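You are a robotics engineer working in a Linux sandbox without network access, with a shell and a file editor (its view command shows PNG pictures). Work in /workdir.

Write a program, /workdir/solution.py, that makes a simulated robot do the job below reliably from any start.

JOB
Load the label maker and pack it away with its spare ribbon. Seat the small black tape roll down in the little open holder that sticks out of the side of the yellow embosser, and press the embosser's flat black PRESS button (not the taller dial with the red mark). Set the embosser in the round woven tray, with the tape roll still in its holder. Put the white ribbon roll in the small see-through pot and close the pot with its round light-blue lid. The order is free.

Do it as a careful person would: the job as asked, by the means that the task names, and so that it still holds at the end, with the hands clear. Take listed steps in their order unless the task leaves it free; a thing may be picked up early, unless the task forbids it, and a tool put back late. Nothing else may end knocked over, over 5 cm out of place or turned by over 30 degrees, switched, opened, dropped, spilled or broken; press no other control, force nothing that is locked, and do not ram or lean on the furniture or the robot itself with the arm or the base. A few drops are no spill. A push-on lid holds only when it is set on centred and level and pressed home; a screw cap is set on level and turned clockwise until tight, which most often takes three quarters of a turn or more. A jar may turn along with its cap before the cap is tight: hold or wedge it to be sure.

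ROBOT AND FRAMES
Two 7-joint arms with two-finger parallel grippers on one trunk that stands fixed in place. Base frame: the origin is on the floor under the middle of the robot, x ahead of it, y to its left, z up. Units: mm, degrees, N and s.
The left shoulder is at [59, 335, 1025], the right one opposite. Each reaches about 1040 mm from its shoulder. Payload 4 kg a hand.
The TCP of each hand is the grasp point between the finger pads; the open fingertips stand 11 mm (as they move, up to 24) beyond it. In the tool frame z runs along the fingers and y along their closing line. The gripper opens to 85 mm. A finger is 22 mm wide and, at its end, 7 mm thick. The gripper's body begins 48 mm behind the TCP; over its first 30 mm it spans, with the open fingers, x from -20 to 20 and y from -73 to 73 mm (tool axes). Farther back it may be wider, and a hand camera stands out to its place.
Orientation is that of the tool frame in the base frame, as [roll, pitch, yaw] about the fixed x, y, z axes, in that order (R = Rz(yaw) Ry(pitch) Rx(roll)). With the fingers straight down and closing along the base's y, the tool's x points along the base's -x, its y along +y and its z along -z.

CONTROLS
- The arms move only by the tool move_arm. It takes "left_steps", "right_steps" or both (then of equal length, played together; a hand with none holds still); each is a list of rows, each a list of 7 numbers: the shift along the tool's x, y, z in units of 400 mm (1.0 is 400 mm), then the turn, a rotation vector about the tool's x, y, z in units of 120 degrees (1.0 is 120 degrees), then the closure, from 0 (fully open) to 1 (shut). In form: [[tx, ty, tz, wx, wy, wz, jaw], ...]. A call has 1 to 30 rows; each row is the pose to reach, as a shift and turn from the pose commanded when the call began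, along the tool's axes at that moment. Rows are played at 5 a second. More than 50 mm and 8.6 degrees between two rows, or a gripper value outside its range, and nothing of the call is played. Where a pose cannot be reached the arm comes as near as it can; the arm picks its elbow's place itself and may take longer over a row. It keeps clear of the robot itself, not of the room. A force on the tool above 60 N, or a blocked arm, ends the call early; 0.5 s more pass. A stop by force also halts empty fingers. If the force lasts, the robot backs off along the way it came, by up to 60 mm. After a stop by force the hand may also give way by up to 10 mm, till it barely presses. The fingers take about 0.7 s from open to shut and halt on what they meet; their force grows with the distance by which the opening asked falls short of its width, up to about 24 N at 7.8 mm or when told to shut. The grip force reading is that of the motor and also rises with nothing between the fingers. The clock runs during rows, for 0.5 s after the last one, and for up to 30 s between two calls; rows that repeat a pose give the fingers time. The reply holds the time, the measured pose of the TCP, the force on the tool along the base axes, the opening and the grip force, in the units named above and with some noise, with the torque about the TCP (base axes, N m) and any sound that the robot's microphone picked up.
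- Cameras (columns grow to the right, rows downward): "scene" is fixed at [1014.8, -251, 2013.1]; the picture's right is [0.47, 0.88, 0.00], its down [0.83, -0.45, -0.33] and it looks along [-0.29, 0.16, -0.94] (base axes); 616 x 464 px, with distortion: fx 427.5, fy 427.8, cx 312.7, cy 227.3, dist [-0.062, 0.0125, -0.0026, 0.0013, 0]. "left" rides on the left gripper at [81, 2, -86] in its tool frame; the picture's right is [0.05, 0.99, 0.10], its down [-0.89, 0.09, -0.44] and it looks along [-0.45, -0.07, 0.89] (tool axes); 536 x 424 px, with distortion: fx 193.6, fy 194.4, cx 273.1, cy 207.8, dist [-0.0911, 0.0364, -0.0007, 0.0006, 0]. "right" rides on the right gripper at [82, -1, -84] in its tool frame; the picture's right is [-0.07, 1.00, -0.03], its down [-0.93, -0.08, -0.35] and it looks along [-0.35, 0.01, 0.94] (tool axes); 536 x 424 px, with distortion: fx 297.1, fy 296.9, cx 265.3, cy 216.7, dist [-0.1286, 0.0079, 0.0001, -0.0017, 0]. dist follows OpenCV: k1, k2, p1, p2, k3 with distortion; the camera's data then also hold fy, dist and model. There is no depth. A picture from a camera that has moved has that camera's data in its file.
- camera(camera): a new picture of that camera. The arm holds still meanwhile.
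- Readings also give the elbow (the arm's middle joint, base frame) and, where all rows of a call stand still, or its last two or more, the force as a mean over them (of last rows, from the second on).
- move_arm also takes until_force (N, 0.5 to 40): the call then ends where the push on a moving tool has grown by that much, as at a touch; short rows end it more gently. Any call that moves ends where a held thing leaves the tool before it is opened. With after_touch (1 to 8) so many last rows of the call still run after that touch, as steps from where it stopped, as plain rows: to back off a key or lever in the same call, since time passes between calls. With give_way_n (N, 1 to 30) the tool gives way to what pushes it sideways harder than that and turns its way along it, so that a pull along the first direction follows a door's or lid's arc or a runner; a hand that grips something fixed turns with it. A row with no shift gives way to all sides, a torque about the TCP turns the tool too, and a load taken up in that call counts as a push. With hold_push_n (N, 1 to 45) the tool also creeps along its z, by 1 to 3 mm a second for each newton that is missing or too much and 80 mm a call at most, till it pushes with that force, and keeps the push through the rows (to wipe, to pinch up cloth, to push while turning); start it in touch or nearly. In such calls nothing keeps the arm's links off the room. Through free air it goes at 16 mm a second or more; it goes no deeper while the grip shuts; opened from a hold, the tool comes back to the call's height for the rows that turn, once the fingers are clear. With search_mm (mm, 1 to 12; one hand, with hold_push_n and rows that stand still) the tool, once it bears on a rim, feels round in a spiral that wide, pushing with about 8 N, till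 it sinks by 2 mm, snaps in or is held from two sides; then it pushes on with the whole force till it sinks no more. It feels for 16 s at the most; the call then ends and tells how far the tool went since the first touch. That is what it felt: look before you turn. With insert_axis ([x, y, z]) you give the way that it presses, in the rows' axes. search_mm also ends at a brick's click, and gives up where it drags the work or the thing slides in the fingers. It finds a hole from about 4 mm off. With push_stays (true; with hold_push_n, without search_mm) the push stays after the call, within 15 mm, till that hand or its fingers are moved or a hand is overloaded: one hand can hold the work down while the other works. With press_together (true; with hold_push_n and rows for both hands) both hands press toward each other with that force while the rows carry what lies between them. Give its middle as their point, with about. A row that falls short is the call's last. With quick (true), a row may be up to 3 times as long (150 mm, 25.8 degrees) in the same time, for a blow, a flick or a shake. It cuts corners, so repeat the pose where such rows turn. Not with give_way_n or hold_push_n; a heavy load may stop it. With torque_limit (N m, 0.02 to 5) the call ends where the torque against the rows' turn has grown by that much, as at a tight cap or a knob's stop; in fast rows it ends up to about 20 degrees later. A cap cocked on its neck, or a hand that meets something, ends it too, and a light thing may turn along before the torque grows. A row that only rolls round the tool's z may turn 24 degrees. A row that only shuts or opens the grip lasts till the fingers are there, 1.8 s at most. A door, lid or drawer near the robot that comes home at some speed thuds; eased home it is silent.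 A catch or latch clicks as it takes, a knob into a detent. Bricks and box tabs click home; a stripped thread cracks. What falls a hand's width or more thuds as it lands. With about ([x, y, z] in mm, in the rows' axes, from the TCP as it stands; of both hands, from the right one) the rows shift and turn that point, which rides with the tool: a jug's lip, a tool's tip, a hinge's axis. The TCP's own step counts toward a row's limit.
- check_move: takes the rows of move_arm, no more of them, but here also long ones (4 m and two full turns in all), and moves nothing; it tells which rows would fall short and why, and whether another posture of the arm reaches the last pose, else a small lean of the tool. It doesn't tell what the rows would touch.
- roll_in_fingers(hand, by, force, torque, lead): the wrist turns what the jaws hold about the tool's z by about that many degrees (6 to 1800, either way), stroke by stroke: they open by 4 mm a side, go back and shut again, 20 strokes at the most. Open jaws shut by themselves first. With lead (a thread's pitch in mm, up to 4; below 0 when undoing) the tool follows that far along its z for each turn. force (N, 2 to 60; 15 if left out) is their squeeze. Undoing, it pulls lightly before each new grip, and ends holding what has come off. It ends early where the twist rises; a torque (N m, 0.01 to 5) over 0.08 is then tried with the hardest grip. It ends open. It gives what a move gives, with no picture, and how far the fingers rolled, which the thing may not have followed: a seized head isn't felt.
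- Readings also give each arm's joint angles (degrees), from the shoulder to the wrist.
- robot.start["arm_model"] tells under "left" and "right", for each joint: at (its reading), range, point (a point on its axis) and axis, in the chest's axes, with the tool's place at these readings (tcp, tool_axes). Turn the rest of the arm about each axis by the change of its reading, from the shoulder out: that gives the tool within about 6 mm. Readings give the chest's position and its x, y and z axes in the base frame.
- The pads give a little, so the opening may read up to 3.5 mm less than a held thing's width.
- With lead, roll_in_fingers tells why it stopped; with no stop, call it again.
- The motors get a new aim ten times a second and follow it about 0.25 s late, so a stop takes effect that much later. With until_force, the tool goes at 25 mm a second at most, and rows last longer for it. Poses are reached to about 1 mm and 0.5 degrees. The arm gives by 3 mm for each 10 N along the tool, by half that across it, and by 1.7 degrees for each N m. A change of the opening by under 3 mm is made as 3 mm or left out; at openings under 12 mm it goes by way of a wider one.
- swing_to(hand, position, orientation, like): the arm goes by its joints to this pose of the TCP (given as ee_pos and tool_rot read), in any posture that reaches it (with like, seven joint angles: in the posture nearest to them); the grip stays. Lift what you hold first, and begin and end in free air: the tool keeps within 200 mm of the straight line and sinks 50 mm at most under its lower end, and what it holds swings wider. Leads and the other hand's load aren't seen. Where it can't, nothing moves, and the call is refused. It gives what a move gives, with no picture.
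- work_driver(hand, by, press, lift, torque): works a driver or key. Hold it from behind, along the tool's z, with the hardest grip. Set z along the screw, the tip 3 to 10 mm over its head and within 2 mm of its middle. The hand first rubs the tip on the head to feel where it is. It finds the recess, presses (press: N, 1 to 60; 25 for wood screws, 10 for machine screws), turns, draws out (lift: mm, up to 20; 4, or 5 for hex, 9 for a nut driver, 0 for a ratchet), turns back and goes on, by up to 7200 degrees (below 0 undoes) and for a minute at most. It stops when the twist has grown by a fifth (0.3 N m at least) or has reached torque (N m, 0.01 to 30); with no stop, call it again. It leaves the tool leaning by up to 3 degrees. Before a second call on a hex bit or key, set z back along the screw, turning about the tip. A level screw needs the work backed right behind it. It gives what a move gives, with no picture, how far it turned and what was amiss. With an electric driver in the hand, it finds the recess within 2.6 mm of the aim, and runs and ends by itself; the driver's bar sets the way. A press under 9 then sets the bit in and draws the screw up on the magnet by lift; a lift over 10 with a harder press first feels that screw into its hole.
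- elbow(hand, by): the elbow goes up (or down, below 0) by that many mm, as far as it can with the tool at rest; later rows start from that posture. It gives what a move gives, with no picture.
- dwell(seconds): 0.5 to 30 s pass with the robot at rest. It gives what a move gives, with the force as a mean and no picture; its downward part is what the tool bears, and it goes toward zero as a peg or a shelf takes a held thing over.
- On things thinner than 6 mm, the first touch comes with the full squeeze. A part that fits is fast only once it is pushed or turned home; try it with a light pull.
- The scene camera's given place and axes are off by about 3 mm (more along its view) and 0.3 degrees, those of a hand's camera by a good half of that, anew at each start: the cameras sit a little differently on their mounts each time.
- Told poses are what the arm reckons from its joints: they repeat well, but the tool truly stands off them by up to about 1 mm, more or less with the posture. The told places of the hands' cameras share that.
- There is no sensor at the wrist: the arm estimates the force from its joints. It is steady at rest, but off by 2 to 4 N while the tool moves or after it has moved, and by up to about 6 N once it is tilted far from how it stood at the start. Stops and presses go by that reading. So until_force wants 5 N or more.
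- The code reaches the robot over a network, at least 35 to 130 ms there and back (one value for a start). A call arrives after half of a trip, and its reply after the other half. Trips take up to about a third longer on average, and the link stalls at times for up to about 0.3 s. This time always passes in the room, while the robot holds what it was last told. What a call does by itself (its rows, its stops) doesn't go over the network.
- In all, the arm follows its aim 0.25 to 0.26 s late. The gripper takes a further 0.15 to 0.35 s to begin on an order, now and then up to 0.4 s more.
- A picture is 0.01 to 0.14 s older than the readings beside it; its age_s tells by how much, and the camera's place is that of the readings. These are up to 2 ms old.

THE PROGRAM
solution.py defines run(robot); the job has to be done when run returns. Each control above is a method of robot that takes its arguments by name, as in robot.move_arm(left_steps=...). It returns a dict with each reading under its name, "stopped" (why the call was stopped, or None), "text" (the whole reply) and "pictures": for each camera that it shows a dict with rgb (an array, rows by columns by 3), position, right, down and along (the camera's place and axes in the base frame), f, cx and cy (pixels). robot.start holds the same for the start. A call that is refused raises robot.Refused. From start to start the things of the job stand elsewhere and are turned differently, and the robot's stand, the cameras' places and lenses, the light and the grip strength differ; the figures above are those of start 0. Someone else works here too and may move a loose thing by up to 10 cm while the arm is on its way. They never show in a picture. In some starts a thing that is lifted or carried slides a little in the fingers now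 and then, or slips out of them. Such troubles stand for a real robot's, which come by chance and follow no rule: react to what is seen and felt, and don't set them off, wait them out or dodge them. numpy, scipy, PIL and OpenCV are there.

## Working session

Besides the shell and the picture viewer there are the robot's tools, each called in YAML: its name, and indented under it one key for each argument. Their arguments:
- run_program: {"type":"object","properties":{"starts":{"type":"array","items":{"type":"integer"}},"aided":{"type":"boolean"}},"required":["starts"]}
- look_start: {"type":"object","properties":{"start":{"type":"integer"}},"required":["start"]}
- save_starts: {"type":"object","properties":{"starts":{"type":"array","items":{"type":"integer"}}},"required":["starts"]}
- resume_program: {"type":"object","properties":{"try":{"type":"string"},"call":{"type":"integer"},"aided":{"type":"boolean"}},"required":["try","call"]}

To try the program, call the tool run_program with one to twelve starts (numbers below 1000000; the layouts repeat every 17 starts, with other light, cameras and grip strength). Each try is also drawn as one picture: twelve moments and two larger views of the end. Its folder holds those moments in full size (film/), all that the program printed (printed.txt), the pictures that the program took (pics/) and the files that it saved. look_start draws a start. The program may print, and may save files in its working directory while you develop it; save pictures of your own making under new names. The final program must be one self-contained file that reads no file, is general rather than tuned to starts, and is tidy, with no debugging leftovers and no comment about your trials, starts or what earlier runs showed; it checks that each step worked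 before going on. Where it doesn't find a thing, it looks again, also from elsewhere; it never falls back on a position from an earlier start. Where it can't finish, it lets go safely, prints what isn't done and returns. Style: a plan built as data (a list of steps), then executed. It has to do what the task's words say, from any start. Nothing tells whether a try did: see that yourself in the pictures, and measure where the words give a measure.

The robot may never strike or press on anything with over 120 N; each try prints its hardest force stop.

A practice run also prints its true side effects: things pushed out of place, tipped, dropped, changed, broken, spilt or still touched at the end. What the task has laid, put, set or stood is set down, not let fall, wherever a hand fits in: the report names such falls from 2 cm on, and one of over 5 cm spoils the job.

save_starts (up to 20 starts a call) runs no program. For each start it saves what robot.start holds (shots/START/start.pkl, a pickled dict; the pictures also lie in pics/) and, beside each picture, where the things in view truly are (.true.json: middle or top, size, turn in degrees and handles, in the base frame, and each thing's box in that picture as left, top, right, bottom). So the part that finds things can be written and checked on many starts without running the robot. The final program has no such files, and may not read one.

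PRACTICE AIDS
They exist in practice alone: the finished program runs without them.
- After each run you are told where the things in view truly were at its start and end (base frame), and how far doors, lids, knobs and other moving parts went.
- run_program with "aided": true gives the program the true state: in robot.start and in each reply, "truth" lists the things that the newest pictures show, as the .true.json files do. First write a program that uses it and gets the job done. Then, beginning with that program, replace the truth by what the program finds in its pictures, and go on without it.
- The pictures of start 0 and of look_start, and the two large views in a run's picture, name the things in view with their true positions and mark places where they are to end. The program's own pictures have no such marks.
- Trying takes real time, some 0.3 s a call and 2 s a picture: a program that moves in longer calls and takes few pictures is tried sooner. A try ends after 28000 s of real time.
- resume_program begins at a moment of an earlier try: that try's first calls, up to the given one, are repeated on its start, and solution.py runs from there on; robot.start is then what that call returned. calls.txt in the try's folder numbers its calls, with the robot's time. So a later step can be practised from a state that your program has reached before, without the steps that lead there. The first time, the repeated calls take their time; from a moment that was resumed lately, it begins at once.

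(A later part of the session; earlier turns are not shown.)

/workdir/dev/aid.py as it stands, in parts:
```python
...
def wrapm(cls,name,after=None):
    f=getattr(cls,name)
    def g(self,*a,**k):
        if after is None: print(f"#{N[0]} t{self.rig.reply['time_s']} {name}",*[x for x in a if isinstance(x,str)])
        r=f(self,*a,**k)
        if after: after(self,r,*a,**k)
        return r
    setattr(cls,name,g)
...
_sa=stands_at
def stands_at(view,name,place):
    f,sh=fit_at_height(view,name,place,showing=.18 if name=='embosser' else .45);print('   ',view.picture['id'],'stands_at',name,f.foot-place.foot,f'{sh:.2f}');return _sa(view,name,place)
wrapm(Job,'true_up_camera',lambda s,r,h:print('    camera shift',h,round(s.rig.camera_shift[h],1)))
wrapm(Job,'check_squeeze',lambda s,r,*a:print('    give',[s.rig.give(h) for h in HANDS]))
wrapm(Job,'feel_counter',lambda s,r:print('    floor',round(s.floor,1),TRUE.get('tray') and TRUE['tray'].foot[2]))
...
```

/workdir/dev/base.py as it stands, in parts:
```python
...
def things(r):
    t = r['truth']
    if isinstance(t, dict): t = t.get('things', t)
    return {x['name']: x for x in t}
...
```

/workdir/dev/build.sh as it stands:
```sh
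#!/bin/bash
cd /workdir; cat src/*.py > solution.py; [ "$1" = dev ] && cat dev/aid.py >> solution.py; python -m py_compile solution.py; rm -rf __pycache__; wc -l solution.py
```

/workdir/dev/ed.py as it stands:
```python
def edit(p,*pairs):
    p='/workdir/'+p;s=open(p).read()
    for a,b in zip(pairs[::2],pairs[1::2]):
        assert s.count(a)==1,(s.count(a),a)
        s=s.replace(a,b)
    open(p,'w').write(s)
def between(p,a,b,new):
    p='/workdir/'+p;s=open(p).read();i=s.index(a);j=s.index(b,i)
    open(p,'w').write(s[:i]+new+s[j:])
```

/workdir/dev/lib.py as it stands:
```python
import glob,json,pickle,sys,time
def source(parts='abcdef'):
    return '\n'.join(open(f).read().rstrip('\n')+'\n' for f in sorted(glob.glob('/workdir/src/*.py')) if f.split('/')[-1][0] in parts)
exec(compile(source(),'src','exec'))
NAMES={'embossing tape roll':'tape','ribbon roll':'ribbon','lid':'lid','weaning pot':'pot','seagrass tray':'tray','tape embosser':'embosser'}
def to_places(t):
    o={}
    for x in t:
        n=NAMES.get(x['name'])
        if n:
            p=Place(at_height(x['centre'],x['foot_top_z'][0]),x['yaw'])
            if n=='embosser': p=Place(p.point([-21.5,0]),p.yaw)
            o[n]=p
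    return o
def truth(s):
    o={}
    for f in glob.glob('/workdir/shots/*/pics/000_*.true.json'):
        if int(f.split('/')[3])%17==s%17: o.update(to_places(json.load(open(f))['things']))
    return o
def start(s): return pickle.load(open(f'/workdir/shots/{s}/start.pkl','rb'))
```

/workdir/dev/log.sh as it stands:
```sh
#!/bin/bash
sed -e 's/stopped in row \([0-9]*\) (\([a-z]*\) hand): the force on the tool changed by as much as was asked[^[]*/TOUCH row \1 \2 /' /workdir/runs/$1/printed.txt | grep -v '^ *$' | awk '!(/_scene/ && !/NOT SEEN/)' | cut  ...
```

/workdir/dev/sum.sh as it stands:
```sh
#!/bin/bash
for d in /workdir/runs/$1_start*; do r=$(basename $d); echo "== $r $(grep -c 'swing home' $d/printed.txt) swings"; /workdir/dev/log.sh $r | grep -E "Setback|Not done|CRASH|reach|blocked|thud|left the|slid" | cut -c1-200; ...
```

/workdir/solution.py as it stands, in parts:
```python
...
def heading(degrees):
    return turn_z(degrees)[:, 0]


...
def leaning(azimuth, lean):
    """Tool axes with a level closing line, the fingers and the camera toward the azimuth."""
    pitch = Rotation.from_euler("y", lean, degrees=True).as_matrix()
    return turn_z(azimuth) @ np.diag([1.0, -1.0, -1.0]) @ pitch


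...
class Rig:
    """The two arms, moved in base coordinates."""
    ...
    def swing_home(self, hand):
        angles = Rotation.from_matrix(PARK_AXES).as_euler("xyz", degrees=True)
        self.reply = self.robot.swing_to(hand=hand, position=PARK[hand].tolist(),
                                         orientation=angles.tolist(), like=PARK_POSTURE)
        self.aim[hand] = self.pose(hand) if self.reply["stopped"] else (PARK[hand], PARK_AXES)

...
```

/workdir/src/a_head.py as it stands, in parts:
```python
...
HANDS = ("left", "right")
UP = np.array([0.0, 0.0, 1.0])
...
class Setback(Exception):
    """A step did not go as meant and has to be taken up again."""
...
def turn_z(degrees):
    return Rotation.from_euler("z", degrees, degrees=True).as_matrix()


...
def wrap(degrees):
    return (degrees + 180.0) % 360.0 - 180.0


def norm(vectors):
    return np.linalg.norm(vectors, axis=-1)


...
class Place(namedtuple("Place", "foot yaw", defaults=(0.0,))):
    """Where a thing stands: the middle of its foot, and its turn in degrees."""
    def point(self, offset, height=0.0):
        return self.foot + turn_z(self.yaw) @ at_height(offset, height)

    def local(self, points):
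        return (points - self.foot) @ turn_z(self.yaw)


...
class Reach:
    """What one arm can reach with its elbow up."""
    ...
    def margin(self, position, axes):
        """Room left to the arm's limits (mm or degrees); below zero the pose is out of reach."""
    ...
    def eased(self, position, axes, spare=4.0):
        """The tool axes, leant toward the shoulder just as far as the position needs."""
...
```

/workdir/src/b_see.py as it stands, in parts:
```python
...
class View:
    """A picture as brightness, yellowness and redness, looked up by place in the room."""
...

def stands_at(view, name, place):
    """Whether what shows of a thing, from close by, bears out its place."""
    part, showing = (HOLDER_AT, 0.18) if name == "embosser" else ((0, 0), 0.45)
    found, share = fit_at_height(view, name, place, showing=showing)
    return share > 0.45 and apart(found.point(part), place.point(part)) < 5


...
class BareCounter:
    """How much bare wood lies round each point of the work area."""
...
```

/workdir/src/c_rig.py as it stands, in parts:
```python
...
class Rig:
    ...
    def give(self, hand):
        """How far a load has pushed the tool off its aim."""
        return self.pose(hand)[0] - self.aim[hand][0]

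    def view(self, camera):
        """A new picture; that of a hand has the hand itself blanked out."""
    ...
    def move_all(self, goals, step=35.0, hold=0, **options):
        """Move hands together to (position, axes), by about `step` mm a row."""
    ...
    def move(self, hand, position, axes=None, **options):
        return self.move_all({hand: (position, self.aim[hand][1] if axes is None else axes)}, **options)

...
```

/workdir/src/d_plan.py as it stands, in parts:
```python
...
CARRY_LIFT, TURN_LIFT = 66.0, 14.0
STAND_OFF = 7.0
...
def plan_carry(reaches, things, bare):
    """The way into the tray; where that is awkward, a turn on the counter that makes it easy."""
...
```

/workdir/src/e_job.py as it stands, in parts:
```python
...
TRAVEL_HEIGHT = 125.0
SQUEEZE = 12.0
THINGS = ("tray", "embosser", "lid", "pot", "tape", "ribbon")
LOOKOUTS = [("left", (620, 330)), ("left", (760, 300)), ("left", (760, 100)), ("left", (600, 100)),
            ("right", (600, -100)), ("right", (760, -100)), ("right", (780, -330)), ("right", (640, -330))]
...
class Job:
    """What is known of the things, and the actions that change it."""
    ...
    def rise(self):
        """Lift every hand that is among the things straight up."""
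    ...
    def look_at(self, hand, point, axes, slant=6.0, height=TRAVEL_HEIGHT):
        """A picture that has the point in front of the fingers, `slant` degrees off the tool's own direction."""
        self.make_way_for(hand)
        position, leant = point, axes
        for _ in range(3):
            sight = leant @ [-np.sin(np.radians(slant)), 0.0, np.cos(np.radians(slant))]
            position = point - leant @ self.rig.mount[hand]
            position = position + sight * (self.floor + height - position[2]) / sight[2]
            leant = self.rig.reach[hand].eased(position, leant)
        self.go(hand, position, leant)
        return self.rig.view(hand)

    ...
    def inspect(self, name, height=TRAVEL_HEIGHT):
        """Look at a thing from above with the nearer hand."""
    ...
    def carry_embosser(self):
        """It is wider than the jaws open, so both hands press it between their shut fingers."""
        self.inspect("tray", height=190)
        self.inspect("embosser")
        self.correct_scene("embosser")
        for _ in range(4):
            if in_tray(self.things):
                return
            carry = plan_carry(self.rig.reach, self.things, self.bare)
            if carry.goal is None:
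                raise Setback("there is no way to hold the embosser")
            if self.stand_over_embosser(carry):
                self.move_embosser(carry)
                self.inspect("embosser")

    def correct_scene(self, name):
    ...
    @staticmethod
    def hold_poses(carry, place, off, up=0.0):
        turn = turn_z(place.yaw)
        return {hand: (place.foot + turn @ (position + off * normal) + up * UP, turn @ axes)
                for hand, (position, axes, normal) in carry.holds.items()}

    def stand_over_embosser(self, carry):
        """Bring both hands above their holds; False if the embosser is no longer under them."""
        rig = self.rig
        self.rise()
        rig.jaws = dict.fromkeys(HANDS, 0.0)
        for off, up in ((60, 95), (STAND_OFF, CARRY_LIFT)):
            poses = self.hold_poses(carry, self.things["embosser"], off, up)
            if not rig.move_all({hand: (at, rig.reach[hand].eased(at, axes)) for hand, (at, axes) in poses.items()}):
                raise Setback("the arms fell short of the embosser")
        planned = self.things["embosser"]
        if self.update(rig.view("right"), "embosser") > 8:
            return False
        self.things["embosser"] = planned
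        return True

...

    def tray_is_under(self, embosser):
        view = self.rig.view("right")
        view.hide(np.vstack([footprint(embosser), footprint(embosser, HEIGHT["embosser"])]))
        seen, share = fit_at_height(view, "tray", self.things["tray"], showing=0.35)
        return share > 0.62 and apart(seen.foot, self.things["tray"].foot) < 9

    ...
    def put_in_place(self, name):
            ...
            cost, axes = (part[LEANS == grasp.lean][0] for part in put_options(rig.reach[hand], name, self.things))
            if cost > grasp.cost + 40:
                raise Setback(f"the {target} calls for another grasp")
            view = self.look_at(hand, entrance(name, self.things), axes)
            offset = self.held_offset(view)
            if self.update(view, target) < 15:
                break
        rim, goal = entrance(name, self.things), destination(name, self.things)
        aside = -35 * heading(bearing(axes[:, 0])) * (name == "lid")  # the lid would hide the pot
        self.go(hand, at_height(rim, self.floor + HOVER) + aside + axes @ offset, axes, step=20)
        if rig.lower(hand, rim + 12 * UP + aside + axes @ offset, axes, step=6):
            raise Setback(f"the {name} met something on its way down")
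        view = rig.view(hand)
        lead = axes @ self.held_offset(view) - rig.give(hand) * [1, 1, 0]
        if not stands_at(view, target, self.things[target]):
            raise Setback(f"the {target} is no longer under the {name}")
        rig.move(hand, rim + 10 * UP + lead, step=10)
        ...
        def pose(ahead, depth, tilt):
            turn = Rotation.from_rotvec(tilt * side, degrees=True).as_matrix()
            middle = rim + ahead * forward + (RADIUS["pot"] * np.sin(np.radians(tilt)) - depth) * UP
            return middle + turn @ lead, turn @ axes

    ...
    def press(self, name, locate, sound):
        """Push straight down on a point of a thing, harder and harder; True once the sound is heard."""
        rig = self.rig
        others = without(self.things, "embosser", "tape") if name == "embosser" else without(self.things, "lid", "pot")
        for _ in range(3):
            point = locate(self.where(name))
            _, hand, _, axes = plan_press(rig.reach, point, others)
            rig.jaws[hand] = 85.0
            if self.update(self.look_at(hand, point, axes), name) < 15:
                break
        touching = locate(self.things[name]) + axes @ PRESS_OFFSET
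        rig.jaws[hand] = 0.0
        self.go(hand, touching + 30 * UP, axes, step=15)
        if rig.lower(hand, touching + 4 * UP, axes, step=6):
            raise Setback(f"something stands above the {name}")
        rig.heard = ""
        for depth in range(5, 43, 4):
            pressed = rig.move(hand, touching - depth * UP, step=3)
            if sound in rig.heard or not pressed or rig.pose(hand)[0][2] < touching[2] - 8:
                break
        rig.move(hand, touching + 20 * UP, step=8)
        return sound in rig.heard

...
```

View /workdir/dev/g.png

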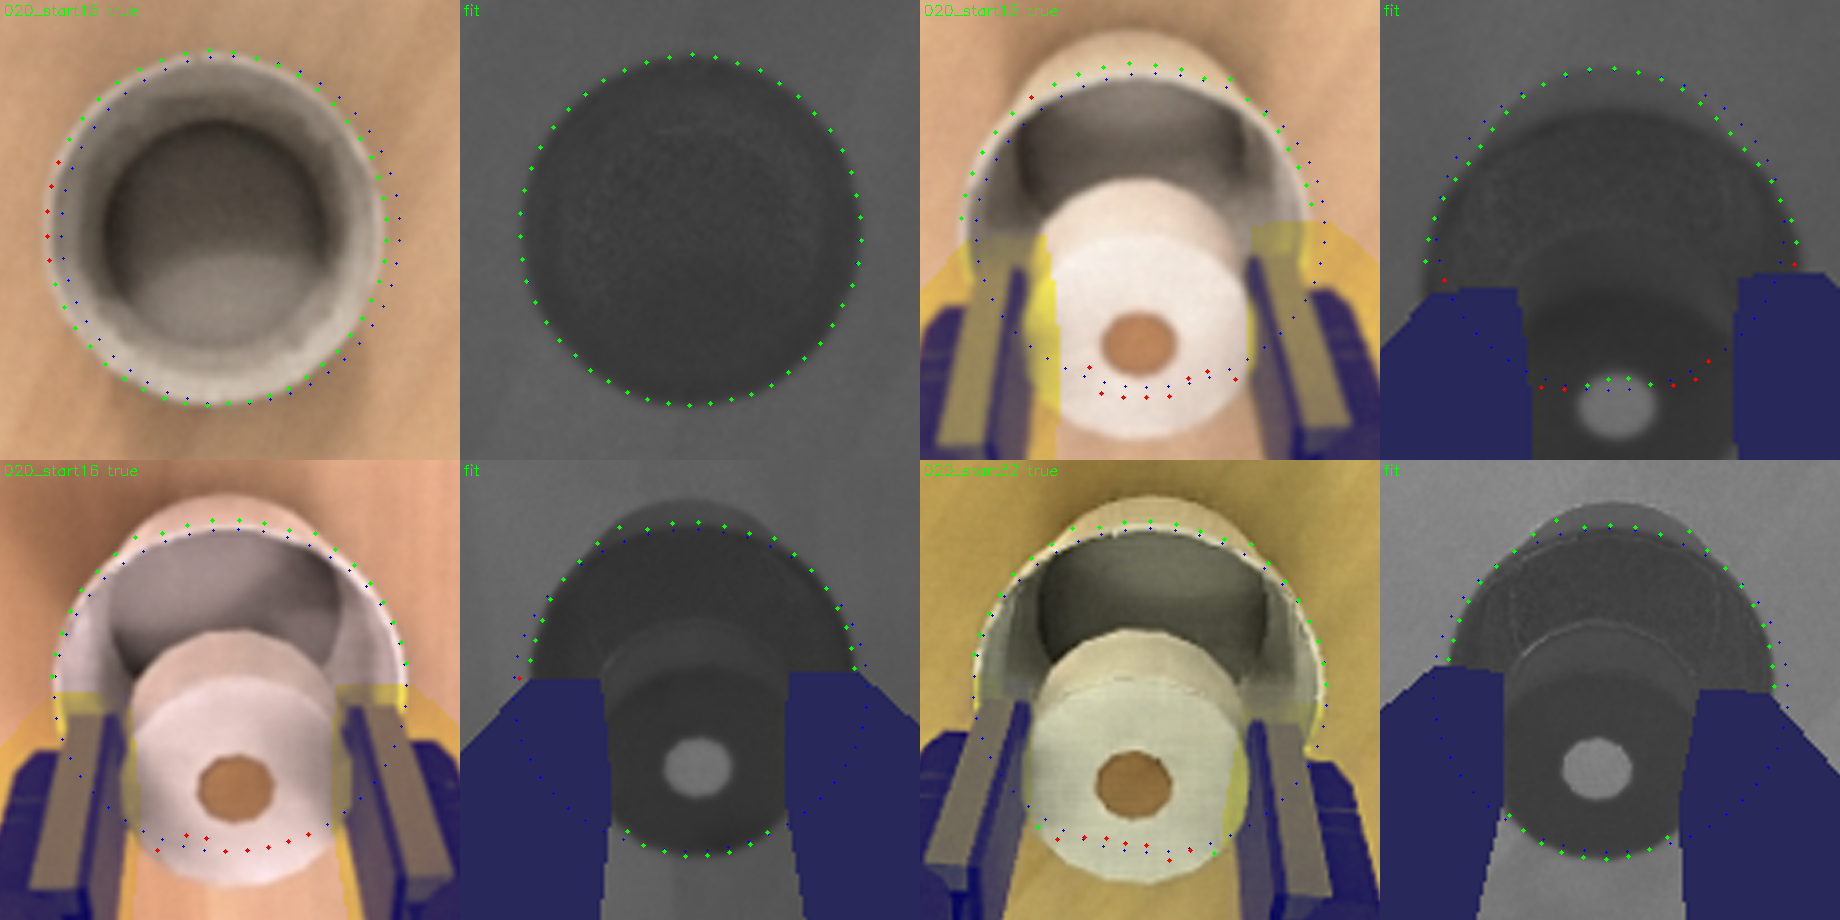

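```bash
cd /workdir/dev; python - <<'E'
from ed import *
between('src/e_job.py','    def stand_over_embosser','    def tray_is_under','''    def flank_embosser(self, carry):
        """Bring the hands down on either side of it, looking on the way that it is still there."""
        rig, place = self.rig, self.things["embosser"]
        self.rise()
        rig.jaws = dict.fromkeys(HANDS, 0.0)
        for off, up in ((60, 95), (STAND_OFF, CARRY_LIFT), (STAND_OFF, 38), (STAND_OFF, 0)):
            poses = {hand: (position, rig.reach[hand].eased(position, axes, spare=0))
                     for hand, (position, axes) in self.hold_poses(carry, place.raised(up), off).items()}
            paces = [dict(step=35)] if up >= CARRY_LIFT else [dict(step=step, until_force=8) for step in (6, 3)]
            if not any(rig.move_all(poses, **pace) for pace in paces):
                raise Setback("the hands didn't get beside the embosser")
            if off == STAND_OFF and not any(stands_at(rig.view(hand), "embosser", place, 9) for hand in HANDS[::-1]):
                raise Setback("the embosser is no longer under the hands")

    def squeeze(self, carry, place):
        """How far the embosser keeps each hand off its aim."""
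        return np.mean([self.rig.give(hand) @ turn_z(place.yaw) @ hold[2] for hand, hold in carry.holds.items()])

    def bear(self, carry, sag, start, end):
        """Move the embosser in short stages, making up for each arm's sag so that it stays level; gives where it got."""
        rig, place, turn = self.rig, start, wrap(end.yaw - start.yaw)
        count = int(max(norm(end.foot - start.foot) / 50, abs(turn) / 10)) + 1
        for share in np.arange(1, count + 1) / count:
            stage = Place(start.foot + share * (end.foot - start.foot), start.yaw + share * turn)
            poses = self.hold_poses(carry, stage, -SQUEEZE)
            if not rig.move_all({hand: (at + sag[hand] * UP, axes) for hand, (at, axes) in poses.items()}, step=10):
                return place
            if self.squeeze(carry, stage) < SQUEEZE / 3:
                raise Setback("the embosser slipped from between the hands")
            for hand, (at, _) in poses.items():
                sag[hand] += 0.5 * (at[2] - rig.pose(hand)[0][2])
            place = stage
        return end

    def move_embosser(self, carry):
        rig, source, goal = self.rig, self.things.pop("embosser"), carry.goal
        rig.move_all(self.hold_poses(carry, source, -SQUEEZE), step=2.5, hold=1)
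        excess = self.squeeze(carry, source) - SQUEEZE
        if abs(excess) > SQUEEZE / 2:
            rig.move_all(self.hold_poses(carry, source, STAND_OFF + max(excess, 0)), step=5)
            raise Setback("the embosser is not between the hands")
        bear = partial(self.bear, carry, dict.fromkeys(HANDS, 0.0))
        step_up = goal.foot[2] - source.foot[2]
        lifted, above = source.raised(carry.lift), goal.raised(carry.lift - step_up)
        place = bear(source, lifted)
        if place is lifted:
            place = bear(lifted, above)
        if place is not above or (step_up > 0 and not self.tray_is_under(above)):
            place, goal = bear(place, lifted), source
        bear(place, goal.raised(12))
        rig.move_all(self.hold_poses(carry, goal.raised(-1), -SQUEEZE), step=3, hold=1)
        rig.move_all(self.hold_poses(carry, goal.raised(1), STAND_OFF - 2), step=3)
        rig.move_all(self.hold_poses(carry, goal.raised(50), STAND_OFF), step=12)
        self.things["embosser"] = goal
        if goal is source:
            raise Setback("the embosser had to be set back")

''')
edit('src/e_job.py',
'''            if self.stand_over_embosser(carry):
                self.move_embosser(carry)
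                self.inspect("embosser")
''','''            self.flank_embosser(carry)
            self.move_embosser(carry)
            self.inspect("embosser")
''',
'''        for _ in range(4):
            if in_tray''','''        for _ in range(3):
            if in_tray''',
'''off, up=0.0):
        turn = turn_z(place.yaw)
        return {hand: (place.foot + turn @ (position + off * normal) + up * UP, turn @ axes)''',
'''off):
        turn = turn_z(place.yaw)
        return {hand: (place.foot + turn @ (position + off * normal), turn @ axes)''',
''' * (name == "lid")  # the lid would hide the pot''',''' * (target == "pot")  # its rim shows best from here''',
'''        for depth in range(5, 43, 4):
            pressed = rig.move(hand, touching - depth * UP, step=3)
            if sound in rig.heard or not pressed or rig.pose(hand)[0][2] < touching[2] - 8:
                break
''','''        for depth in range(5, 66, 4):
            home = sound in rig.heard
            if not rig.move(hand, touching - depth * UP, step=3) or home:
                break
            if norm(rig.reply[hand + "_wrist_force"]) > HARDEST_PRESS or rig.pose(hand)[0][2] < touching[2] - 8:
                break
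''',
'''harder and harder; True once the sound is heard."""''','''harder and harder, to just past a sound; True if that is heard."""''',
'''SQUEEZE = 12.0
''','''SQUEEZE = 12.0
HARDEST_PRESS = 47.0
''')
edit('src/a_head.py','''    def local(self, points):''','''    def raised(self, height):
        return Place(self.foot + height * UP, self.yaw)

    def local(self, points):''')
edit('src/b_see.py','def stands_at(view, name, place):','def stands_at(view, name, place, within=5.0):','place.point(part)) < 5','place.point(part)) < within')
edit('dev/aid.py',"def stands_at(view,name,place):","def stands_at(view,name,place,*a):","return _sa(view,name,place)","return _sa(view,name,place,*a)",
"wrapm(Job,'check_squeeze',lambda s,r,*a:print('    give',[s.rig.give(h) for h in HANDS]))",
"wrapm(Job,'squeeze',lambda s,r,c,p:print(f'    give {r:.1f}',[s.rig.give(h) for h in HANDS],'z err',np.array([s.rig.pose(h)[0][2]-q[0][2] for h,q in s.hold_poses(c,p,0).items()])))")
E
./build.sh dev
```

```text
1501 solution.py
```

run_program:
  starts: [17,22,34,46]
  aided: true

```text
start 17: the program ran to its end; ended at 224 s after 134 calls; force stops 0; side effects: none; picture: runs/021_start17/film.png
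truly, at the start (base frame, mm): embossing tape roll middle [639.0, -203.0, 910.0], turned 17.0 degrees; tape embosser tape bay top [825.0, -166.0, 913.0], turned -105.0 degrees; tape embosser press button middle [866.0, -108.0, 953.0], slid to -0.0 (shut 0.0, open 3.0); tape embosser middle [817.0, -118.0, 927.0], turned -105.0 degrees; seagrass tray middle [725.0, -442.0, 928.0], turned -8.0 degrees; ribbon roll middle [641.0, -70.0, 914.0], turned 81.0 degrees; weaning pot middle [815.0, 263.0, 928.0], turned 95.0 degrees
truly, at the end (base frame, mm): embossing tape roll middle [721.0, -499.0, 926.0], turned 88.0 degrees; tape embosser tape bay top [722.0, -498.0, 919.0], turned -91.0 degrees; tape embosser press button middle [748.0, -433.0, 959.0], slid to -0.0 (shut 0.0, open 3.0); tape embosser middle [702.0, -453.0, 933.0], turned -91.0 degrees; seagrass tray middle [725.0, -433.0, 928.0], turned -8.0 degrees; tape embosser size wheel middle [668.0, -431.0, 966.0], turned to 0.0 degrees (shut 0.0, open 180.0); stained shirt middle [738.0, 490.0, 917.0], turned -92.0 degrees; stain brush middle [722.0, 342.0, 921.0], turned 13.0 degrees
truly, parts that move: tape embosser press button slides from 0 (shut) to 3 (open) mm: -0 at the start, -0 to 3 on the way, -0 at the end; tape embosser size wheel turns from 0 (shut) to 180 (open) degrees: 0 at the start, 0 to 0 on the way, 0 at the end; sorting island colours bin turns from 0 (shut) to 38 (open) degrees: -0 at the start, -0 to -0 on the way, -0 at the end; sorting island darks bin turns from 0 (shut) to 38 (open) degrees: -0 at the start, -0 to -0 on the way, -0 at the end

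start 22: the program ran to its end; ended at 253 s after 145 calls; force stops 0; side effects: none; picture: runs/021_start22/film.png
truly, at the start (base frame, mm): embossing tape roll middle [643.0, 202.0, 912.0], turned 101.0 degrees; tape embosser tape bay top [729.0, 125.0, 915.0], turned 100.0 degrees; tape embosser press button middle [717.0, 55.0, 954.0], slid to -0.0 (shut 0.0, open 3.0); tape embosser middle [757.0, 84.0, 928.0], turned 100.0 degrees; seagrass tray middle [731.0, -263.0, 930.0], turned -120.0 degrees; ribbon roll middle [619.0, 110.0, 916.0], turned 141.0 degrees; weaning pot middle [737.0, 233.0, 929.0], turned -17.0 degrees; lid middle [644.0, 377.0, 911.0], turned -127.0 degrees
truly, at the end (base frame, mm): embossing tape roll middle [684.0, -204.0, 928.0], turned -23.0 degrees; tape embosser tape bay top [686.0, -205.0, 921.0], turned 100.0 degrees; tape embosser press button middle [673.0, -274.0, 960.0], slid to -0.0 (shut 0.0, open 3.0); tape embosser middle [714.0, -245.0, 934.0], turned 100.0 degrees; seagrass tray middle [731.0, -263.0, 930.0], turned -120.0 degrees; stained shirt middle [713.0, 633.0, 918.0], turned -86.0 degrees; stain brush middle [733.0, 439.0, 923.0], turned -23.0 degrees; tape embosser size wheel middle [752.0, -260.0, 968.0], turned to 0.0 degrees (shut 0.0, open 180.0); lid middle [737.0, 232.0, 952.0], turned -139.0 degrees
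truly, parts that move: tape embosser press button slides from 0 (shut) to 3 (open) mm: -0 at the start, -0 to 3 on the way, -0 at the end; tape embosser size wheel turns from 0 (shut) to 180 (open) degrees: 0 at the start, 0 to 0 on the way, 0 at the end; sorting island colours bin turns from 0 (shut) to 38 (open) degrees: -0 at the start, -0 to -0 on the way, -0 at the end; sorting island darks bin turns from 0 (shut) to 38 (open) degrees: -0 at the start, -0 to -0 on the way, -0 at the end; sorting island whites bin turns from 0 (shut) to 38 (open) degrees: -0 at the start, -0 to -0 on the way, -0 at the end

start 34: the program ran to its end; ended at 252 s after 148 calls; force stops 0; side effects: none; picture: runs/021_start34/film.png
truly, at the start (base frame, mm): embossing tape roll middle [639.0, -203.0, 910.0], turned 17.0 degrees; tape embosser tape bay top [825.0, -166.0, 913.0], turned -105.0 degrees; tape embosser press button middle [866.0, -108.0, 953.0], slid to -0.0 (shut 0.0, open 3.0); tape embosser middle [817.0, -118.0, 927.0], turned -105.0 degrees; seagrass tray middle [725.0, -442.0, 928.0], turned -8.0 degrees; ribbon roll middle [641.0, -70.0, 914.0], turned 81.0 degrees; weaning pot middle [815.0, 263.0, 928.0], turned 95.0 degrees
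truly, at the end (base frame, mm): embossing tape roll middle [708.0, -488.0, 926.0], turned 82.0 degrees; tape embosser tape bay top [707.0, -488.0, 919.0], turned -110.0 degrees; tape embosser press button middle [753.0, -435.0, 959.0], slid to -0.0 (shut 0.0, open 3.0); tape embosser middle [704.0, -439.0, 933.0], turned -110.0 degrees; seagrass tray middle [725.0, -440.0, 928.0], turned -8.0 degrees; weaning pot middle [815.0, 263.0, 928.0], turned 99.0 degrees; tape embosser size wheel middle [678.0, -407.0, 966.0], turned to 0.0 degrees (shut 0.0, open 180.0); stained shirt middle [738.0, 490.0, 917.0], turned -92.0 degrees; stain brush middle [722.0, 342.0, 921.0], turned 13.0 degrees
truly, parts that move: tape embosser press button slides from 0 (shut) to 3 (open) mm: -0 at the start, -0 to 3 on the way, -0 at the end; tape embosser size wheel turns from 0 (shut) to 180 (open) degrees: 0 at the start, 0 to 0 on the way, 0 at the end; sorting island colours bin turns from 0 (shut) to 38 (open) degrees: -0 at the start, -0 to -0 on the way, -0 at the end; sorting island darks bin turns from 0 (shut) to 38 (open) degrees: -0 at the start, -0 to -0 on the way, -0 at the end

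start 46: the program ran to its end; ended at 262 s after 154 calls; force stops 0; side effects: none; picture: runs/021_start46/film.png
truly, at the start (base frame, mm): embossing tape roll middle [640.0, -191.0, 909.0], turned 125.0 degrees; tape embosser tape bay top [767.0, -92.0, 912.0], turned -174.0 degrees; tape embosser press button middle [835.0, -110.0, 951.0], slid to -0.0 (shut 0.0, open 3.0); tape embosser middle [809.0, -67.0, 925.0], turned -174.0 degrees; seagrass tray middle [757.0, -421.0, 927.0], turned -85.0 degrees; ribbon roll middle [657.0, 30.0, 913.0], turned -54.0 degrees; weaning pot middle [795.0, 117.0, 926.0], turned 47.0 degrees; lid middle [652.0, 162.0, 908.0], turned -68.0 degrees
truly, at the end (base frame, mm): embossing tape roll middle [731.0, -470.0, 925.0], turned -116.0 degrees; tape embosser tape bay top [731.0, -468.0, 918.0], turned -120.0 degrees; tape embosser press button middle [786.0, -423.0, 957.0], slid to -0.0 (shut 0.0, open 3.0); tape embosser middle [737.0, -419.0, 931.0], turned -120.0 degrees; seagrass tray middle [756.0, -420.0, 927.0], turned -85.0 degrees; weaning pot middle [788.0, 113.0, 926.0], turned 43.0 degrees; tape embosser size wheel middle [717.0, -383.0, 965.0], turned to 0.0 degrees (shut 0.0, open 180.0); stained shirt middle [737.0, 495.0, 915.0], turned -92.0 degrees; stain brush middle [717.0, 297.0, 920.0], turned 54.0 degrees
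truly, parts that move: tape embosser press button slides from 0 (shut) to 3 (open) mm: -0 at the start, -0 to 3 on the way, -0 at the end; tape embosser size wheel turns from 0 (shut) to 180 (open) degrees: 0 at the start, 0 to 0 on the way, 0 at the end; sorting island whites bin turns from 0 (shut) to 38 (open) degrees: -0 at the start, -0 to -0 on the way, -0 at the end; sorting island colours bin turns from 0 (shut) to 38 (open) degrees: -0 at the start, -0 to -0 on the way, -0 at the end
```

```bash
cd /workdir; dev/sum.sh 021; for s in 17 46; do dev/log.sh 021_start$s 170 | sed -n '/carry cost/,/pick_up tape/p' | sed 's/array//g'; done; for s in 22 34; do dev/log.sh 021_start$s 170 | sed -n '/carry cost/,/pick_up tape/p' | grep -v " give "; done; grep "tray now" runs/021*/printed.txt
```

```text
== 021_start17 2 swings
== 021_start22 2 swings
Setback: the embosser is no longer under the hands
== 021_start34 2 swings
Setback: the embosser is no longer under the hands
== 021_start46 2 swings
    carry cost 26 Place(foot=([ 701.2, -434.8,  908.4]), yaw=-90) 66.0
    026_right stands_at embosser [ 0.9 -0.7  0. ] 0.92
    028_right stands_at embosser [ 1.  -1.1  0. ] 0.87
    030_right stands_at embosser [ 0.8 -1.3  0. ] 0.75
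#30 t64.0 move_embosser
    give 12.4 [([ 6.1, 13.4,  0.5]), ([ -0.2, -10.6,  -0.5])] z err [ 0.5 -0.5]
    give 12.5 [([ 6.2, 13.5, -2.5]), ([ -0.2, -10.7,  -3.5])] z err [-2.5 -3.5]
    give 12.4 [([ 6.2, 13.2, -2.3]), ([ -0.4, -10.8,  -3.4])] z err [-1.  -1.7]
    give 12.3 [([ 6.3, 13.4, -2.8]), ([ -0.3, -10.3,  -3.4])] z err [-1.  -0.8]
    give 12.3 [([ 6.8, 13.5, -4.2]), ([ -0.3, -10.3,  -3.3])] z err [-1.8 -0.3]
    give 12.3 [([ 6.4, 13.3, -4.3]), ([  0.1, -10.6,  -2.5])] z err [-1.   0.6]
    give 12.3 [([ 6.6, 13.1, -5.1]), ([ -0.5, -10.8,  -1.6])] z err [-1.3  1.2]
    give 12.5 [([ 5.9, 12.2, -5.4]), ([ -0.4, -12.3,  -0.9])] z err [-0.9  1.3]
    give 12.4 [([ 6.4, 11.9, -6.7]), ([ -0.6, -12.4,  -1. ])] z err [-1.8  0.6]
    give 12.4 [([ 5.6, 12. , -7.9]), ([ -0.6, -12.6,  -0.6])] z err [-2.   0.7]
    give 11.7 [([  6.9,  10.8, -15.9]), ([ -1.5, -12.5,  -1.1])] z err [-9.  -0.2]
      ~ embosser now [ 705.2 -436.6  953. ] (was [822.6 -97.2 904. ]) tilt 9
    give 11.8 [([  5.6,  11.5, -21.3]), ([ -1.6, -12.1,  -1.1])] z err [-9.9 -0.1]
#46 t90.2 inspect embosser
      ~ embosser now [ 702.4 -431.5  910. ] (was [ 705.2 -436.6  953. ]) tilt 0
      ~ tray now [ 725. -433.  904.] (was [ 725. -442.  904.]) tilt 0
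    050_right embosser [ 701.8 -429.8  908.4] -91.1 like 1.31 err [-0.6  1.7 -1.6] -0.1 tilt 0
#50 t98.8 pick_up tape
    carry cost 49 Place(foot=([768.6, -62.4, 902.2]), yaw=np.float64(-144.2966751597721)) 28.0
    026_right stands_at embosser [ 0.5 -0.5  0. ] 0.81
    028_right stands_at embosser [ 0.7 -1.2  0. ] 0.71
    030_right stands_at embosser [ 0.6 -1.   0. ] 0.69
#30 t65.6 move_embosser
    give 11.6 [([ 2.1, 10.5, -0.1]), ([  2.6, -12.7,  -0.4])] z err [-0.1 -0.4]
    give 11.5 [([ 3.2, 11.7, -3.8]), ([  2.5, -11.5,  -2.6])] z err [-3.8 -2.6]
    give 11.3 [([ 2.6, 11.3, -3.6]), ([  3.4, -11.8,  -1.5])] z err [-1.7 -0.1]
    give 11.3 [([ 1. , 11.2, -5. ]), ([  4.4, -11.8,  -2.3])] z err [-2.2 -0.9]
    give 11.2 [([ 0.4, 10.9, -4.1]), ([  5.4, -11.8,  -1. ])] z err [-0.2  0.9]
    give 10.9 [([-0.6, 10.1, -4.1]), ([  6.1, -12.1,  -0.6])] z err [-0.1  0.9]
    give 11.1 [([-0.8, 10. , -5.7]), ([  6. , -12.6,  -1.2])] z err [-1.6 -0.1]
#40 t80.7 inspect embosser
      ~ embosser now [771.6 -62.7 903. ] (was [830.4 -64.8 903. ]) tilt 0
    044_right embosser [768.9 -60.1 902.2] -145.3 like 1.43 err [-2.7  2.6 -0.8] -0.3 tilt 0
    carry cost 43 Place(foot=([ 741.9, -398.6,  907.5]), yaw=-120) 66.0
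    047_right stands_at embosser [ 3.5 -2.4  0. ] 0.85
    049_right stands_at embosser [ 3.2 -2.5  0. ] 0.81
    051_right stands_at embosser [ 2.9 -2.9  0. ] 0.77
#51 t104.0 move_embosser
    give 13.4 [([11.3, 12.1,  1.9]), ([-8.4, -6.5, -0.7])] z err [ 1.9 -0.7]
    give 13.2 [([11. , 14.9, -2.3]), ([-6.2, -6.6, -7.2])] z err [-2.3 -7.2]
    give 13.1 [([10.6, 16.4, -3.2]), ([-4.8, -7.6, -6.6])] z err [-2.1 -3.1]
    give 13.6 [([11.1, 16.8, -3.7]), ([-4. , -7.9, -5.3])] z err [-1.6 -0.2]
    give 13.6 [([11.3, 16. , -3.4]), ([-3.4, -8.2, -5. ])] z err [-0.5  0.1]
    give 13.4 [([10.8, 15.4, -4.9]), ([-3. , -8.7, -5.5])] z err [-1.8 -0.4]
    give 13.7 [([11.2, 14.4, -3.9]), ([-3.2, -9.2, -4.7])] z err [0.1 0.5]
    give 13.6 [([11.1, 14.4, -4.4]), ([-2.9, -9. , -3.1])] z err [-0.5  1.9]
    give 13.7 [([11.1, 14.1, -4.2]), ([-3.2, -9.3, -4.5])] z err [ 0.  -0.5]
    give 13.5 [([11.3, 13.1, -5.8]), ([-3. , -9.9, -3.9])] z err [-1.7  0.3]
      ~ embosser now [ 749.1 -400.6  962. ] (was [771.6 -62.7 903. ]) tilt 3
      ~ pot now [788. 113. 903.] (was [794. 116. 902.]) tilt 0
    give 13.5 [([10.5, 13.4, -8.6]), ([-3.4, -9.7, -3.6])] z err [-3.6  0.4]
#66 t128.3 inspect embosser
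    070_right embosser [ 747.1 -397.3  907.5] -120.2 like 1.27 err [ 0.4  3.1 -1.5] -0.2 tilt 0
#70 t137.3 pick_up tape
    carry cost 13 Place(foot=array([ 717.2, -267.1,  910.6]), yaw=100) 66.0
    027_right stands_at embosser [0.3 2.1 0. ] 0.65
      ~ embosser now [812.1  10.9 906. ] (was [760.7  62.8 906. ]) tilt 0
    029_right stands_at embosser [-8.5  6.   0. ] 0.03
    030_left stands_at embosser [ 0.2 -6.8  0. ] 0.06
Setback: the embosser is no longer under the hands
#32 t75.1 survey
    033_scene embosser NOT SEEN at former place
#33 t75.1 carry_embosser
#33 t75.1 inspect tray
    035_right tray [ 732.9 -260.6  905.3] 0.0 like 1.00 err [ 1.9  2.4 -0.7] 0.0 tilt 0
#35 t78.3 inspect embosser
    038_left embosser [811.6   9.7 905.3] 100.6 like 1.31 err [-0.5 -1.2 -0.7] -0.4 tilt 0
    carry cost 17 Place(foot=array([ 716.9, -266. ,  910.6]), yaw=100) 66.0
    041_right stands_at embosser [0.7 2.4 0. ] 0.69
    043_right stands_at embosser [1.  1.9 0. ] 0.51
    045_right stands_at embosser [1.1 1.8 0. ] 0.42
    046_left stands_at embosser [ 0.9 -0.6  0. ] 0.48
#46 t99.4 move_embosser
      ~ embosser now [ 719.4 -268.2  970. ] (was [812.1  10.9 906. ]) tilt 2
#60 t121.5 inspect embosser
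    064_right embosser [ 719.  -263.9  910.6] 100.1 like 1.17 err [ 1.3  2.2 -1.4] 0.1 tilt 0
#64 t130.1 pick_up tape
    carry cost 28 Place(foot=array([ 712.5, -422.4,  908.9]), yaw=-110) 66.0
      ~ embosser now [775.9 -45.3 904. ] (was [822.6 -97.2 904. ]) tilt 0
    026_right stands_at embosser [-4.6 -1.5  0. ] 0.05
    027_left stands_at embosser [2.9 8.7 0. ] 0.05
Setback: the embosser is no longer under the hands
#29 t68.8 survey
    030_scene embosser NOT SEEN at former place
#30 t68.8 carry_embosser
#30 t68.8 inspect tray
    032_right tray [ 728.6 -441.8  903.6] 0.0 like 0.97 err [ 3.6  0.2 -0.4] 0.0 tilt 0
#32 t71.3 inspect embosser
    034_right embosser [778.5 -44.2 903.6] -105.9 like 1.40 err [ 2.6  1.1 -0.4] 0.1 tilt 0
    carry cost 25 Place(foot=array([ 712.5, -422.3,  908.9]), yaw=-110) 66.0
    037_right stands_at embosser [ 0.6 -3.1  0. ] 0.94
    039_right stands_at embosser [ 0.5 -3.   0. ] 0.89
    041_right stands_at embosser [ 0.4 -3.7  0. ] 0.83
#41 t87.1 move_embosser
      ~ embosser now [ 713.4 -421.2  962. ] (was [775.9 -45.3 904. ]) tilt 4
#57 t112.4 inspect embosser
      ~ embosser now [ 711.4 -418.8  910. ] (was [ 713.4 -421.2  962. ]) tilt 0
    061_right embosser [ 713.8 -418.7  908.9] -110.3 like 1.22 err [ 2.4  0.1 -1.1] -0.3 tilt 0
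#61 t122.1 pick_up tape
runs/021_start17/printed.txt:      ~ tray now [ 725. -433.  904.] (was [ 725. -442.  904.]) tilt 0
```

```bash
cd /workdir; sed -n 36,47p runs/021_start17/calls.txt; cat src/[abcd]*.py > solution.py; cat >> solution.py <<'E'

def run(robot):
    print(robot.start['text'])
    for i in range(3):
        r=robot.dwell(seconds=1.0)
        print([(r[h+'_ee_pos'],r[h+'_wrist_force']) for h in HANDS], r['left_joint angles'])
    robot.camera(camera='scene');robot.camera(camera='left')
E
```

```text
36 74.0 s move_arm
37 75.5 s move_arm
38 77.1 s move_arm
39 78.7 s move_arm
40 80.5 s move_arm
41 82.0 s move_arm
42 82.1 s camera
43 83.6 s move_arm
44 86.2 s move_arm
45 88.0 s move_arm
46 90.2 s move_arm
47 91.3 s move_arm
```

resume_program:
  try: "021_start17"
  call: 41
  aided: true

```text
start 17: the program ran to its end; ended at 87 s after 5 calls; force stops 0; side effects: embosser was dropped, not set down; tape embosser was let fall 5 cm into its place; picture: runs/022_start17/film.png
truly, at the start (base frame, mm): embossing tape roll middle [639.0, -203.0, 910.0], turned 17.0 degrees; tape embosser tape bay top [825.0, -166.0, 913.0], turned -105.0 degrees; tape embosser press button middle [866.0, -108.0, 953.0], slid to -0.0 (shut 0.0, open 3.0); tape embosser middle [817.0, -118.0, 927.0], turned -105.0 degrees; seagrass tray middle [725.0, -442.0, 928.0], turned -8.0 degrees; ribbon roll middle [641.0, -70.0, 914.0], turned 81.0 degrees; weaning pot middle [815.0, 263.0, 928.0], turned 95.0 degrees
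truly, at the end (base frame, mm): embossing tape roll middle [639.0, -203.0, 910.0], turned 17.0 degrees; tape embosser tape bay top [709.0, -531.0, 919.0], turned -96.0 degrees; tape embosser press button middle [741.0, -468.0, 959.0], slid to -0.0 (shut 0.0, open 3.0); tape embosser middle [694.0, -485.0, 933.0], turned -96.0 degrees; seagrass tray middle [724.0, -444.0, 928.0], turned -8.0 degrees; ribbon roll middle [641.0, -70.0, 914.0], turned 81.0 degrees; weaning pot middle [815.0, 263.0, 928.0], turned 95.0 degrees; tape embosser size wheel middle [661.0, -460.0, 966.0], turned to 0.0 degrees (shut 0.0, open 180.0); ink pad middle [1018.0, -446.0, 912.0], turned -135.0 degrees; rubber stamp middle [1060.0, -240.0, 943.0], turned -40.0 degrees
truly, parts that move: tape embosser press button slides from 0 (shut) to 3 (open) mm: -0 at the start, -0 to -0 on the way, -0 at the end; tape embosser size wheel turns from 0 (shut) to 180 (open) degrees: 0 at the start, 0 to 0 on the way, 0 at the end; sorting island colours bin turns from 0 (shut) to 38 (open) degrees: -0 at the start, -0 to -0 on the way, -0 at the end
time_s: 82.0
left_ee_pos: [696.1, -372.2, 997.9]
left_tool_rot: [152.1, -44.1, -0.4]
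left_wrist_force: [-1.9, 15.6, -2.4]
left_moment: [-0.11, -0.03, 0.32]
left_finger_gap: 0.0
left_gripper_force: 46.5
left_joint angles: [52.9, 72.6, 24.9, 9.2, -12.5, 49.5, -40.5]
left_elbow: [307.0, 13.0, 1148.0]
right_ee_pos: [692.6, -494.9, 1018.4]
right_tool_rot: [-162.8, -19.8, -0.9]
right_wrist_force: [-0.6, -14.7, -1.3]
right_moment: [0.05, 0.13, 0.01]
right_finger_gap: 0.0
right_gripper_force: 46.6
right_joint angles: [-34.3, 42.8, -19.6, 56.3, -10.4, 70.4, 25.8]
right_elbow: [292.1, -494.8, 1335.0]
left joints allow a turn about the tool's z of: [210.0, -130.0]
right joints allow a turn about the tool's z of: [220.0, -180.0]
chest position: [0.2, 0.1, 1024.8]
chest axes: [[1.0, 0.0, -0.0001], [0.0, 1.0, 0.0], [0.0001, 0.0, 1.0]]
[([689.9, -383.1, 1010.1], [-1.7, -1.1, -1.9]), ([693.7, -482.1, 1018.8], [-1.5, 0.1, -0.4])] [53.5, 72.0, 24.5, 9.5, -12.7, 48.3, -40.1]
[([688.9, -382.8, 1014.5], [-2.5, -1.1, 0.0]), ([693.7, -482.1, 1018.9], [-2.4, 0.1, -0.7])] [53.5, 71.7, 24.5, 9.5, -12.7, 48.4, -40.1]
[([688.9, -382.8, 1014.6], [-2.3, -1.2, 0.0]), ([693.7, -482.1, 1018.9], [-2.4, 0.0, -0.7])] [53.5, 71.7, 24.5, 9.5, -12.7, 48.4, -40.1]
```

```bash
cd /workdir; cat src/[abcd]*.py > solution.py; cat >> solution.py <<'E'

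def run(robot):
    np.set_printoptions(suppress=True,precision=1,linewidth=200)
    rig=Rig(robot)
    for h in HANDS: rig.swing_home(h)
    R=rig.reach['left'];rig.jaws['left']=0
    for span,el,lean in ((690,22,50),(715,20,50),(722,15,52),(725,15,52),(725,12,60),(725,9,70),(725,6,80),(725,4,88)):
        A=leaning(-30,lean)
        p=R.shoulder+span*(np.cos(np.radians(el))*heading(-30)+np.sin(np.radians(el))*UP)+R.tool*A[:,2]
        ok=rig.move('left',p,A,step=20,hold=2);g=rig.give('left');rig.reply=robot.dwell(seconds=2)
        print(span,el,lean,p,ok,g,rig.give('left'),rig.reply['left_joint angles'],rig.reply['left_wrist_force'])
    print(R.upper,R.fore,R.tool,R.longest)
E
```

```text
(no output)
```

run_program:
  starts: [17]
  aided: true

```text
start 17: the program ran to its end; ended at 53 s after 19 calls; force stops 0; side effects: none; picture: runs/023_start17/film.png
truly, at the start (base frame, mm): embossing tape roll middle [639.0, -203.0, 910.0], turned 17.0 degrees; tape embosser tape bay top [825.0, -166.0, 913.0], turned -105.0 degrees; tape embosser press button middle [866.0, -108.0, 953.0], slid to -0.0 (shut 0.0, open 3.0); tape embosser middle [817.0, -118.0, 927.0], turned -105.0 degrees; seagrass tray middle [725.0, -442.0, 928.0], turned -8.0 degrees; ribbon roll middle [641.0, -70.0, 914.0], turned 81.0 degrees; weaning pot middle [815.0, 263.0, 928.0], turned 95.0 degrees
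truly, at the end (base frame, mm): embossing tape roll middle [639.0, -203.0, 910.0], turned 17.0 degrees; tape embosser tape bay top [825.0, -166.0, 913.0], turned -105.0 degrees; tape embosser press button middle [866.0, -108.0, 953.0], slid to -0.0 (shut 0.0, open 3.0); tape embosser middle [817.0, -118.0, 927.0], turned -105.0 degrees; seagrass tray middle [725.0, -442.0, 928.0], turned -8.0 degrees; ribbon roll middle [641.0, -70.0, 914.0], turned 81.0 degrees; weaning pot middle [815.0, 263.0, 928.0], turned 95.0 degrees; rubber stamp middle [1060.0, -240.0, 943.0], turned -40.0 degrees; flour scoop middle [1072.0, -109.0, 925.0], turned -18.0 degrees; tape embosser size wheel middle [788.0, -88.0, 960.0], turned to 0.0 degrees (shut 0.0, open 180.0); ink pad middle [1018.0, -446.0, 912.0], turned -135.0 degrees; wooden laundry paddle middle [956.0, 137.0, 908.0], turned -88.0 degrees; worn sock middle [886.0, 133.0, 907.0], its own corners [[850.0, 215.0, 907.0], [851.0, 54.0, 908.0], [919.0, 51.0, 907.0], [918.0, 211.0, 908.0]], 100% lying open; washing soda tub middle [1070.0, 145.0, 947.0], turned -58.0 degrees
truly, parts that move: tape embosser press button slides from 0 (shut) to 3 (open) mm: -0 at the start, -0 to -0 on the way, -0 at the end; tape embosser size wheel turns from 0 (shut) to 180 (open) degrees: 0 at the start, 0 to 0 on the way, 0 at the end
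690 22 50 [ 819.5 -108.3 1084.3] True [-0.2 -0.1  0.7] [-0.2 -0.2  0.3] [28.0, 50.9, -6.2, 40.6, 7.5, 38.7, -3.5] [-2.0, -1.5, -1.9]
715 20 50 [ 847.4 -124.4 1070.4] True [ 0.  -0.  -0.6] [-0.1 -0.  -0.1] [28.7, 58.7, -6.2, 26.9, 7.2, 44.6, -2.3] [-3.6, -1.6, 0.0]
722 15 52 [ 875.3 -140.6 1021.1] True [-0.5  0.3 -0.2] [-0.6  0.4 -0. ] [28.9, 65.8, -5.9, 21.7, 7.1, 40.7, -1.9] [-2.6, -1.1, -1.0]
725 15 52 [ 877.9 -142.  1021.9] True [-0.3  0.2 -0.5] [-0.3  0.2 -0.2] [29.1, 67.1, -6.0, 18.8, 6.9, 42.3, -1.7] [-2.7, -1.6, -0.4]
725 12 60 [ 906.4 -158.5 1020.8] True [-0.4 -0.4  0. ] [-0.5 -0.4  0. ] [29.2, 69.8, -5.5, 19.5, 7.2, 30.7, -2.3] [-2.8, -1.5, -0.4]
725 9 70 [ 932.2 -173.4 1032.4] True [-0.7 -0.1  0.1] [-0.8 -0.1  0.1] [29.2, 72.7, -4.8, 19.8, 7.5, 17.5, -3.2] [-4.5, 0.2, 1.4]
725 6 80 [ 948.6 -182.8 1046.8] True [-0.1 -0.3  0.2] [-0.1 -0.2  0.1] [29.6, 75.9, -2.2, 19.1, 7.6, 4.9, -5.5] [-5.8, -0.9, 1.4]
725 4 88 [ 954.4 -186.2 1064.6] True [-0.7 -0.   0. ] [-0.6  0.2 -0.1] [30.6, 77.5, 4.3, 19.9, 4.4, -5.5, -8.6] [-6.4, 0.8, -0.9]
420.7489275090312 314.48117590723933 309.5001453957655 727.2301034162706
```

```bash
cd /workdir/dev; cat > fk.py <<'E'
from lib import *
np.set_printoptions(suppress=True,precision=3,linewidth=200)
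def fk(st,h,q):
    m=st['arm_model'][h];P=np.array(m['point']+[m['tcp']],float);X=np.array(m['axis']+m['tool_axes'],float)
    for i in range(7):
        r=Rotation.from_rotvec(X[i]*(q[i]-m['at'][i]),degrees=True)
        P[i+1:]=P[i]+r.apply(P[i+1:]-P[i]);X[i+1:]=r.apply(X[i+1:])
    return P+st['chest position'],X
if __name__=='__main__':
    st=start(17);R={h:Reach(st,h) for h in HANDS}
    for q in ([52.9,72.6,24.9,9.2,-12.5,49.5,-40.5],[53.5,71.7,24.5,9.5,-12.7,48.4,-40.1]):
        P,X=fk(st,'left',q);print(P[7],X[9],norm(P[5]-R['left'].shoulder))
    P,X=fk(st,'left',[52.9,72.6,24.9,9.2,-12.5,49.5,-40.5])
    print('torques',[(round(float((np.cross(P[7]-P[i],[0.4,16.8,-2.4])/1000+[-.11,-.03,.32])@X[i]),2)) for i in range(7)])
    T=truth(17);T['tray']=Place(np.array([724.2,-440.8,903.1]));T['embosser']=Place(np.array([820.9,-96,903.1]),-104.7)
    bare=BareCounter(View(st['pictures']['scene']),903,T);c=plan_carry(R,T,bare);print(c.cost,c.goal)
    for h,(p,A) in Job.hold_poses(c,c.goal.raised(60.7),-12).items(): print(p,A[:,2],R[h].margin(p,A))
E
python fk.py
```

```text
[ 696.348 -372.129  998.483] [ 0.612 -0.473 -0.634] 733.1680185220577
[ 689.125 -383.004 1014.574] [ 0.612 -0.5   -0.613] 733.0201873147
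torques [-11.29, 2.51, 3.39, 5.51, 2.59, 3.48, -0.26]
26.15596047229642 Place(foot=array([ 701.2, -434.8,  908.4]), yaw=-90)
[ 689.134 -383.288 1007.166] [ 0.612 -0.5   -0.612] -4.013250169450885
[ 694.175 -482.36  1018.519] [ 0.325  0.309 -0.894] 79.73173584650146
```

```bash
cd /workdir; cat src/[abcd]*.py > solution.py; cat >> solution.py <<'E'

def run(robot):
    np.set_printoptions(suppress=True,precision=1,linewidth=200)
    r=robot.start
    A={h:Rotation.from_euler('xyz',r[h+'_tool_rot'],degrees=True).as_matrix() for h in HANDS}
    def show(t,r): print(t,r['time_s'],*[(r[h+'_ee_pos'],r[h+'_wrist_force']) for h in HANDS], r['left_joint angles'],r['stopped'])
    def mv(l,rr,t):
        show(t,robot.move_arm(**{h+'_steps':[[*(np.array(d,float)@A[h]/400*k),0,0,0,1] for k in (.5,1,1)] for h,d in zip(HANDS,(l,rr))}))
    show('start',r)
    show('dwell',robot.dwell(seconds=2))
    d=np.array([-120,-339,0])/8/4
    for i in range(4):
        mv(d+[0,0,2.5],d,'go')
    for i in range(2): show('dwell',robot.dwell(seconds=1))
    for i in range(6):
        mv([0,0,-2],[0,0,0],'down')
E
```

```text
(no output)
```

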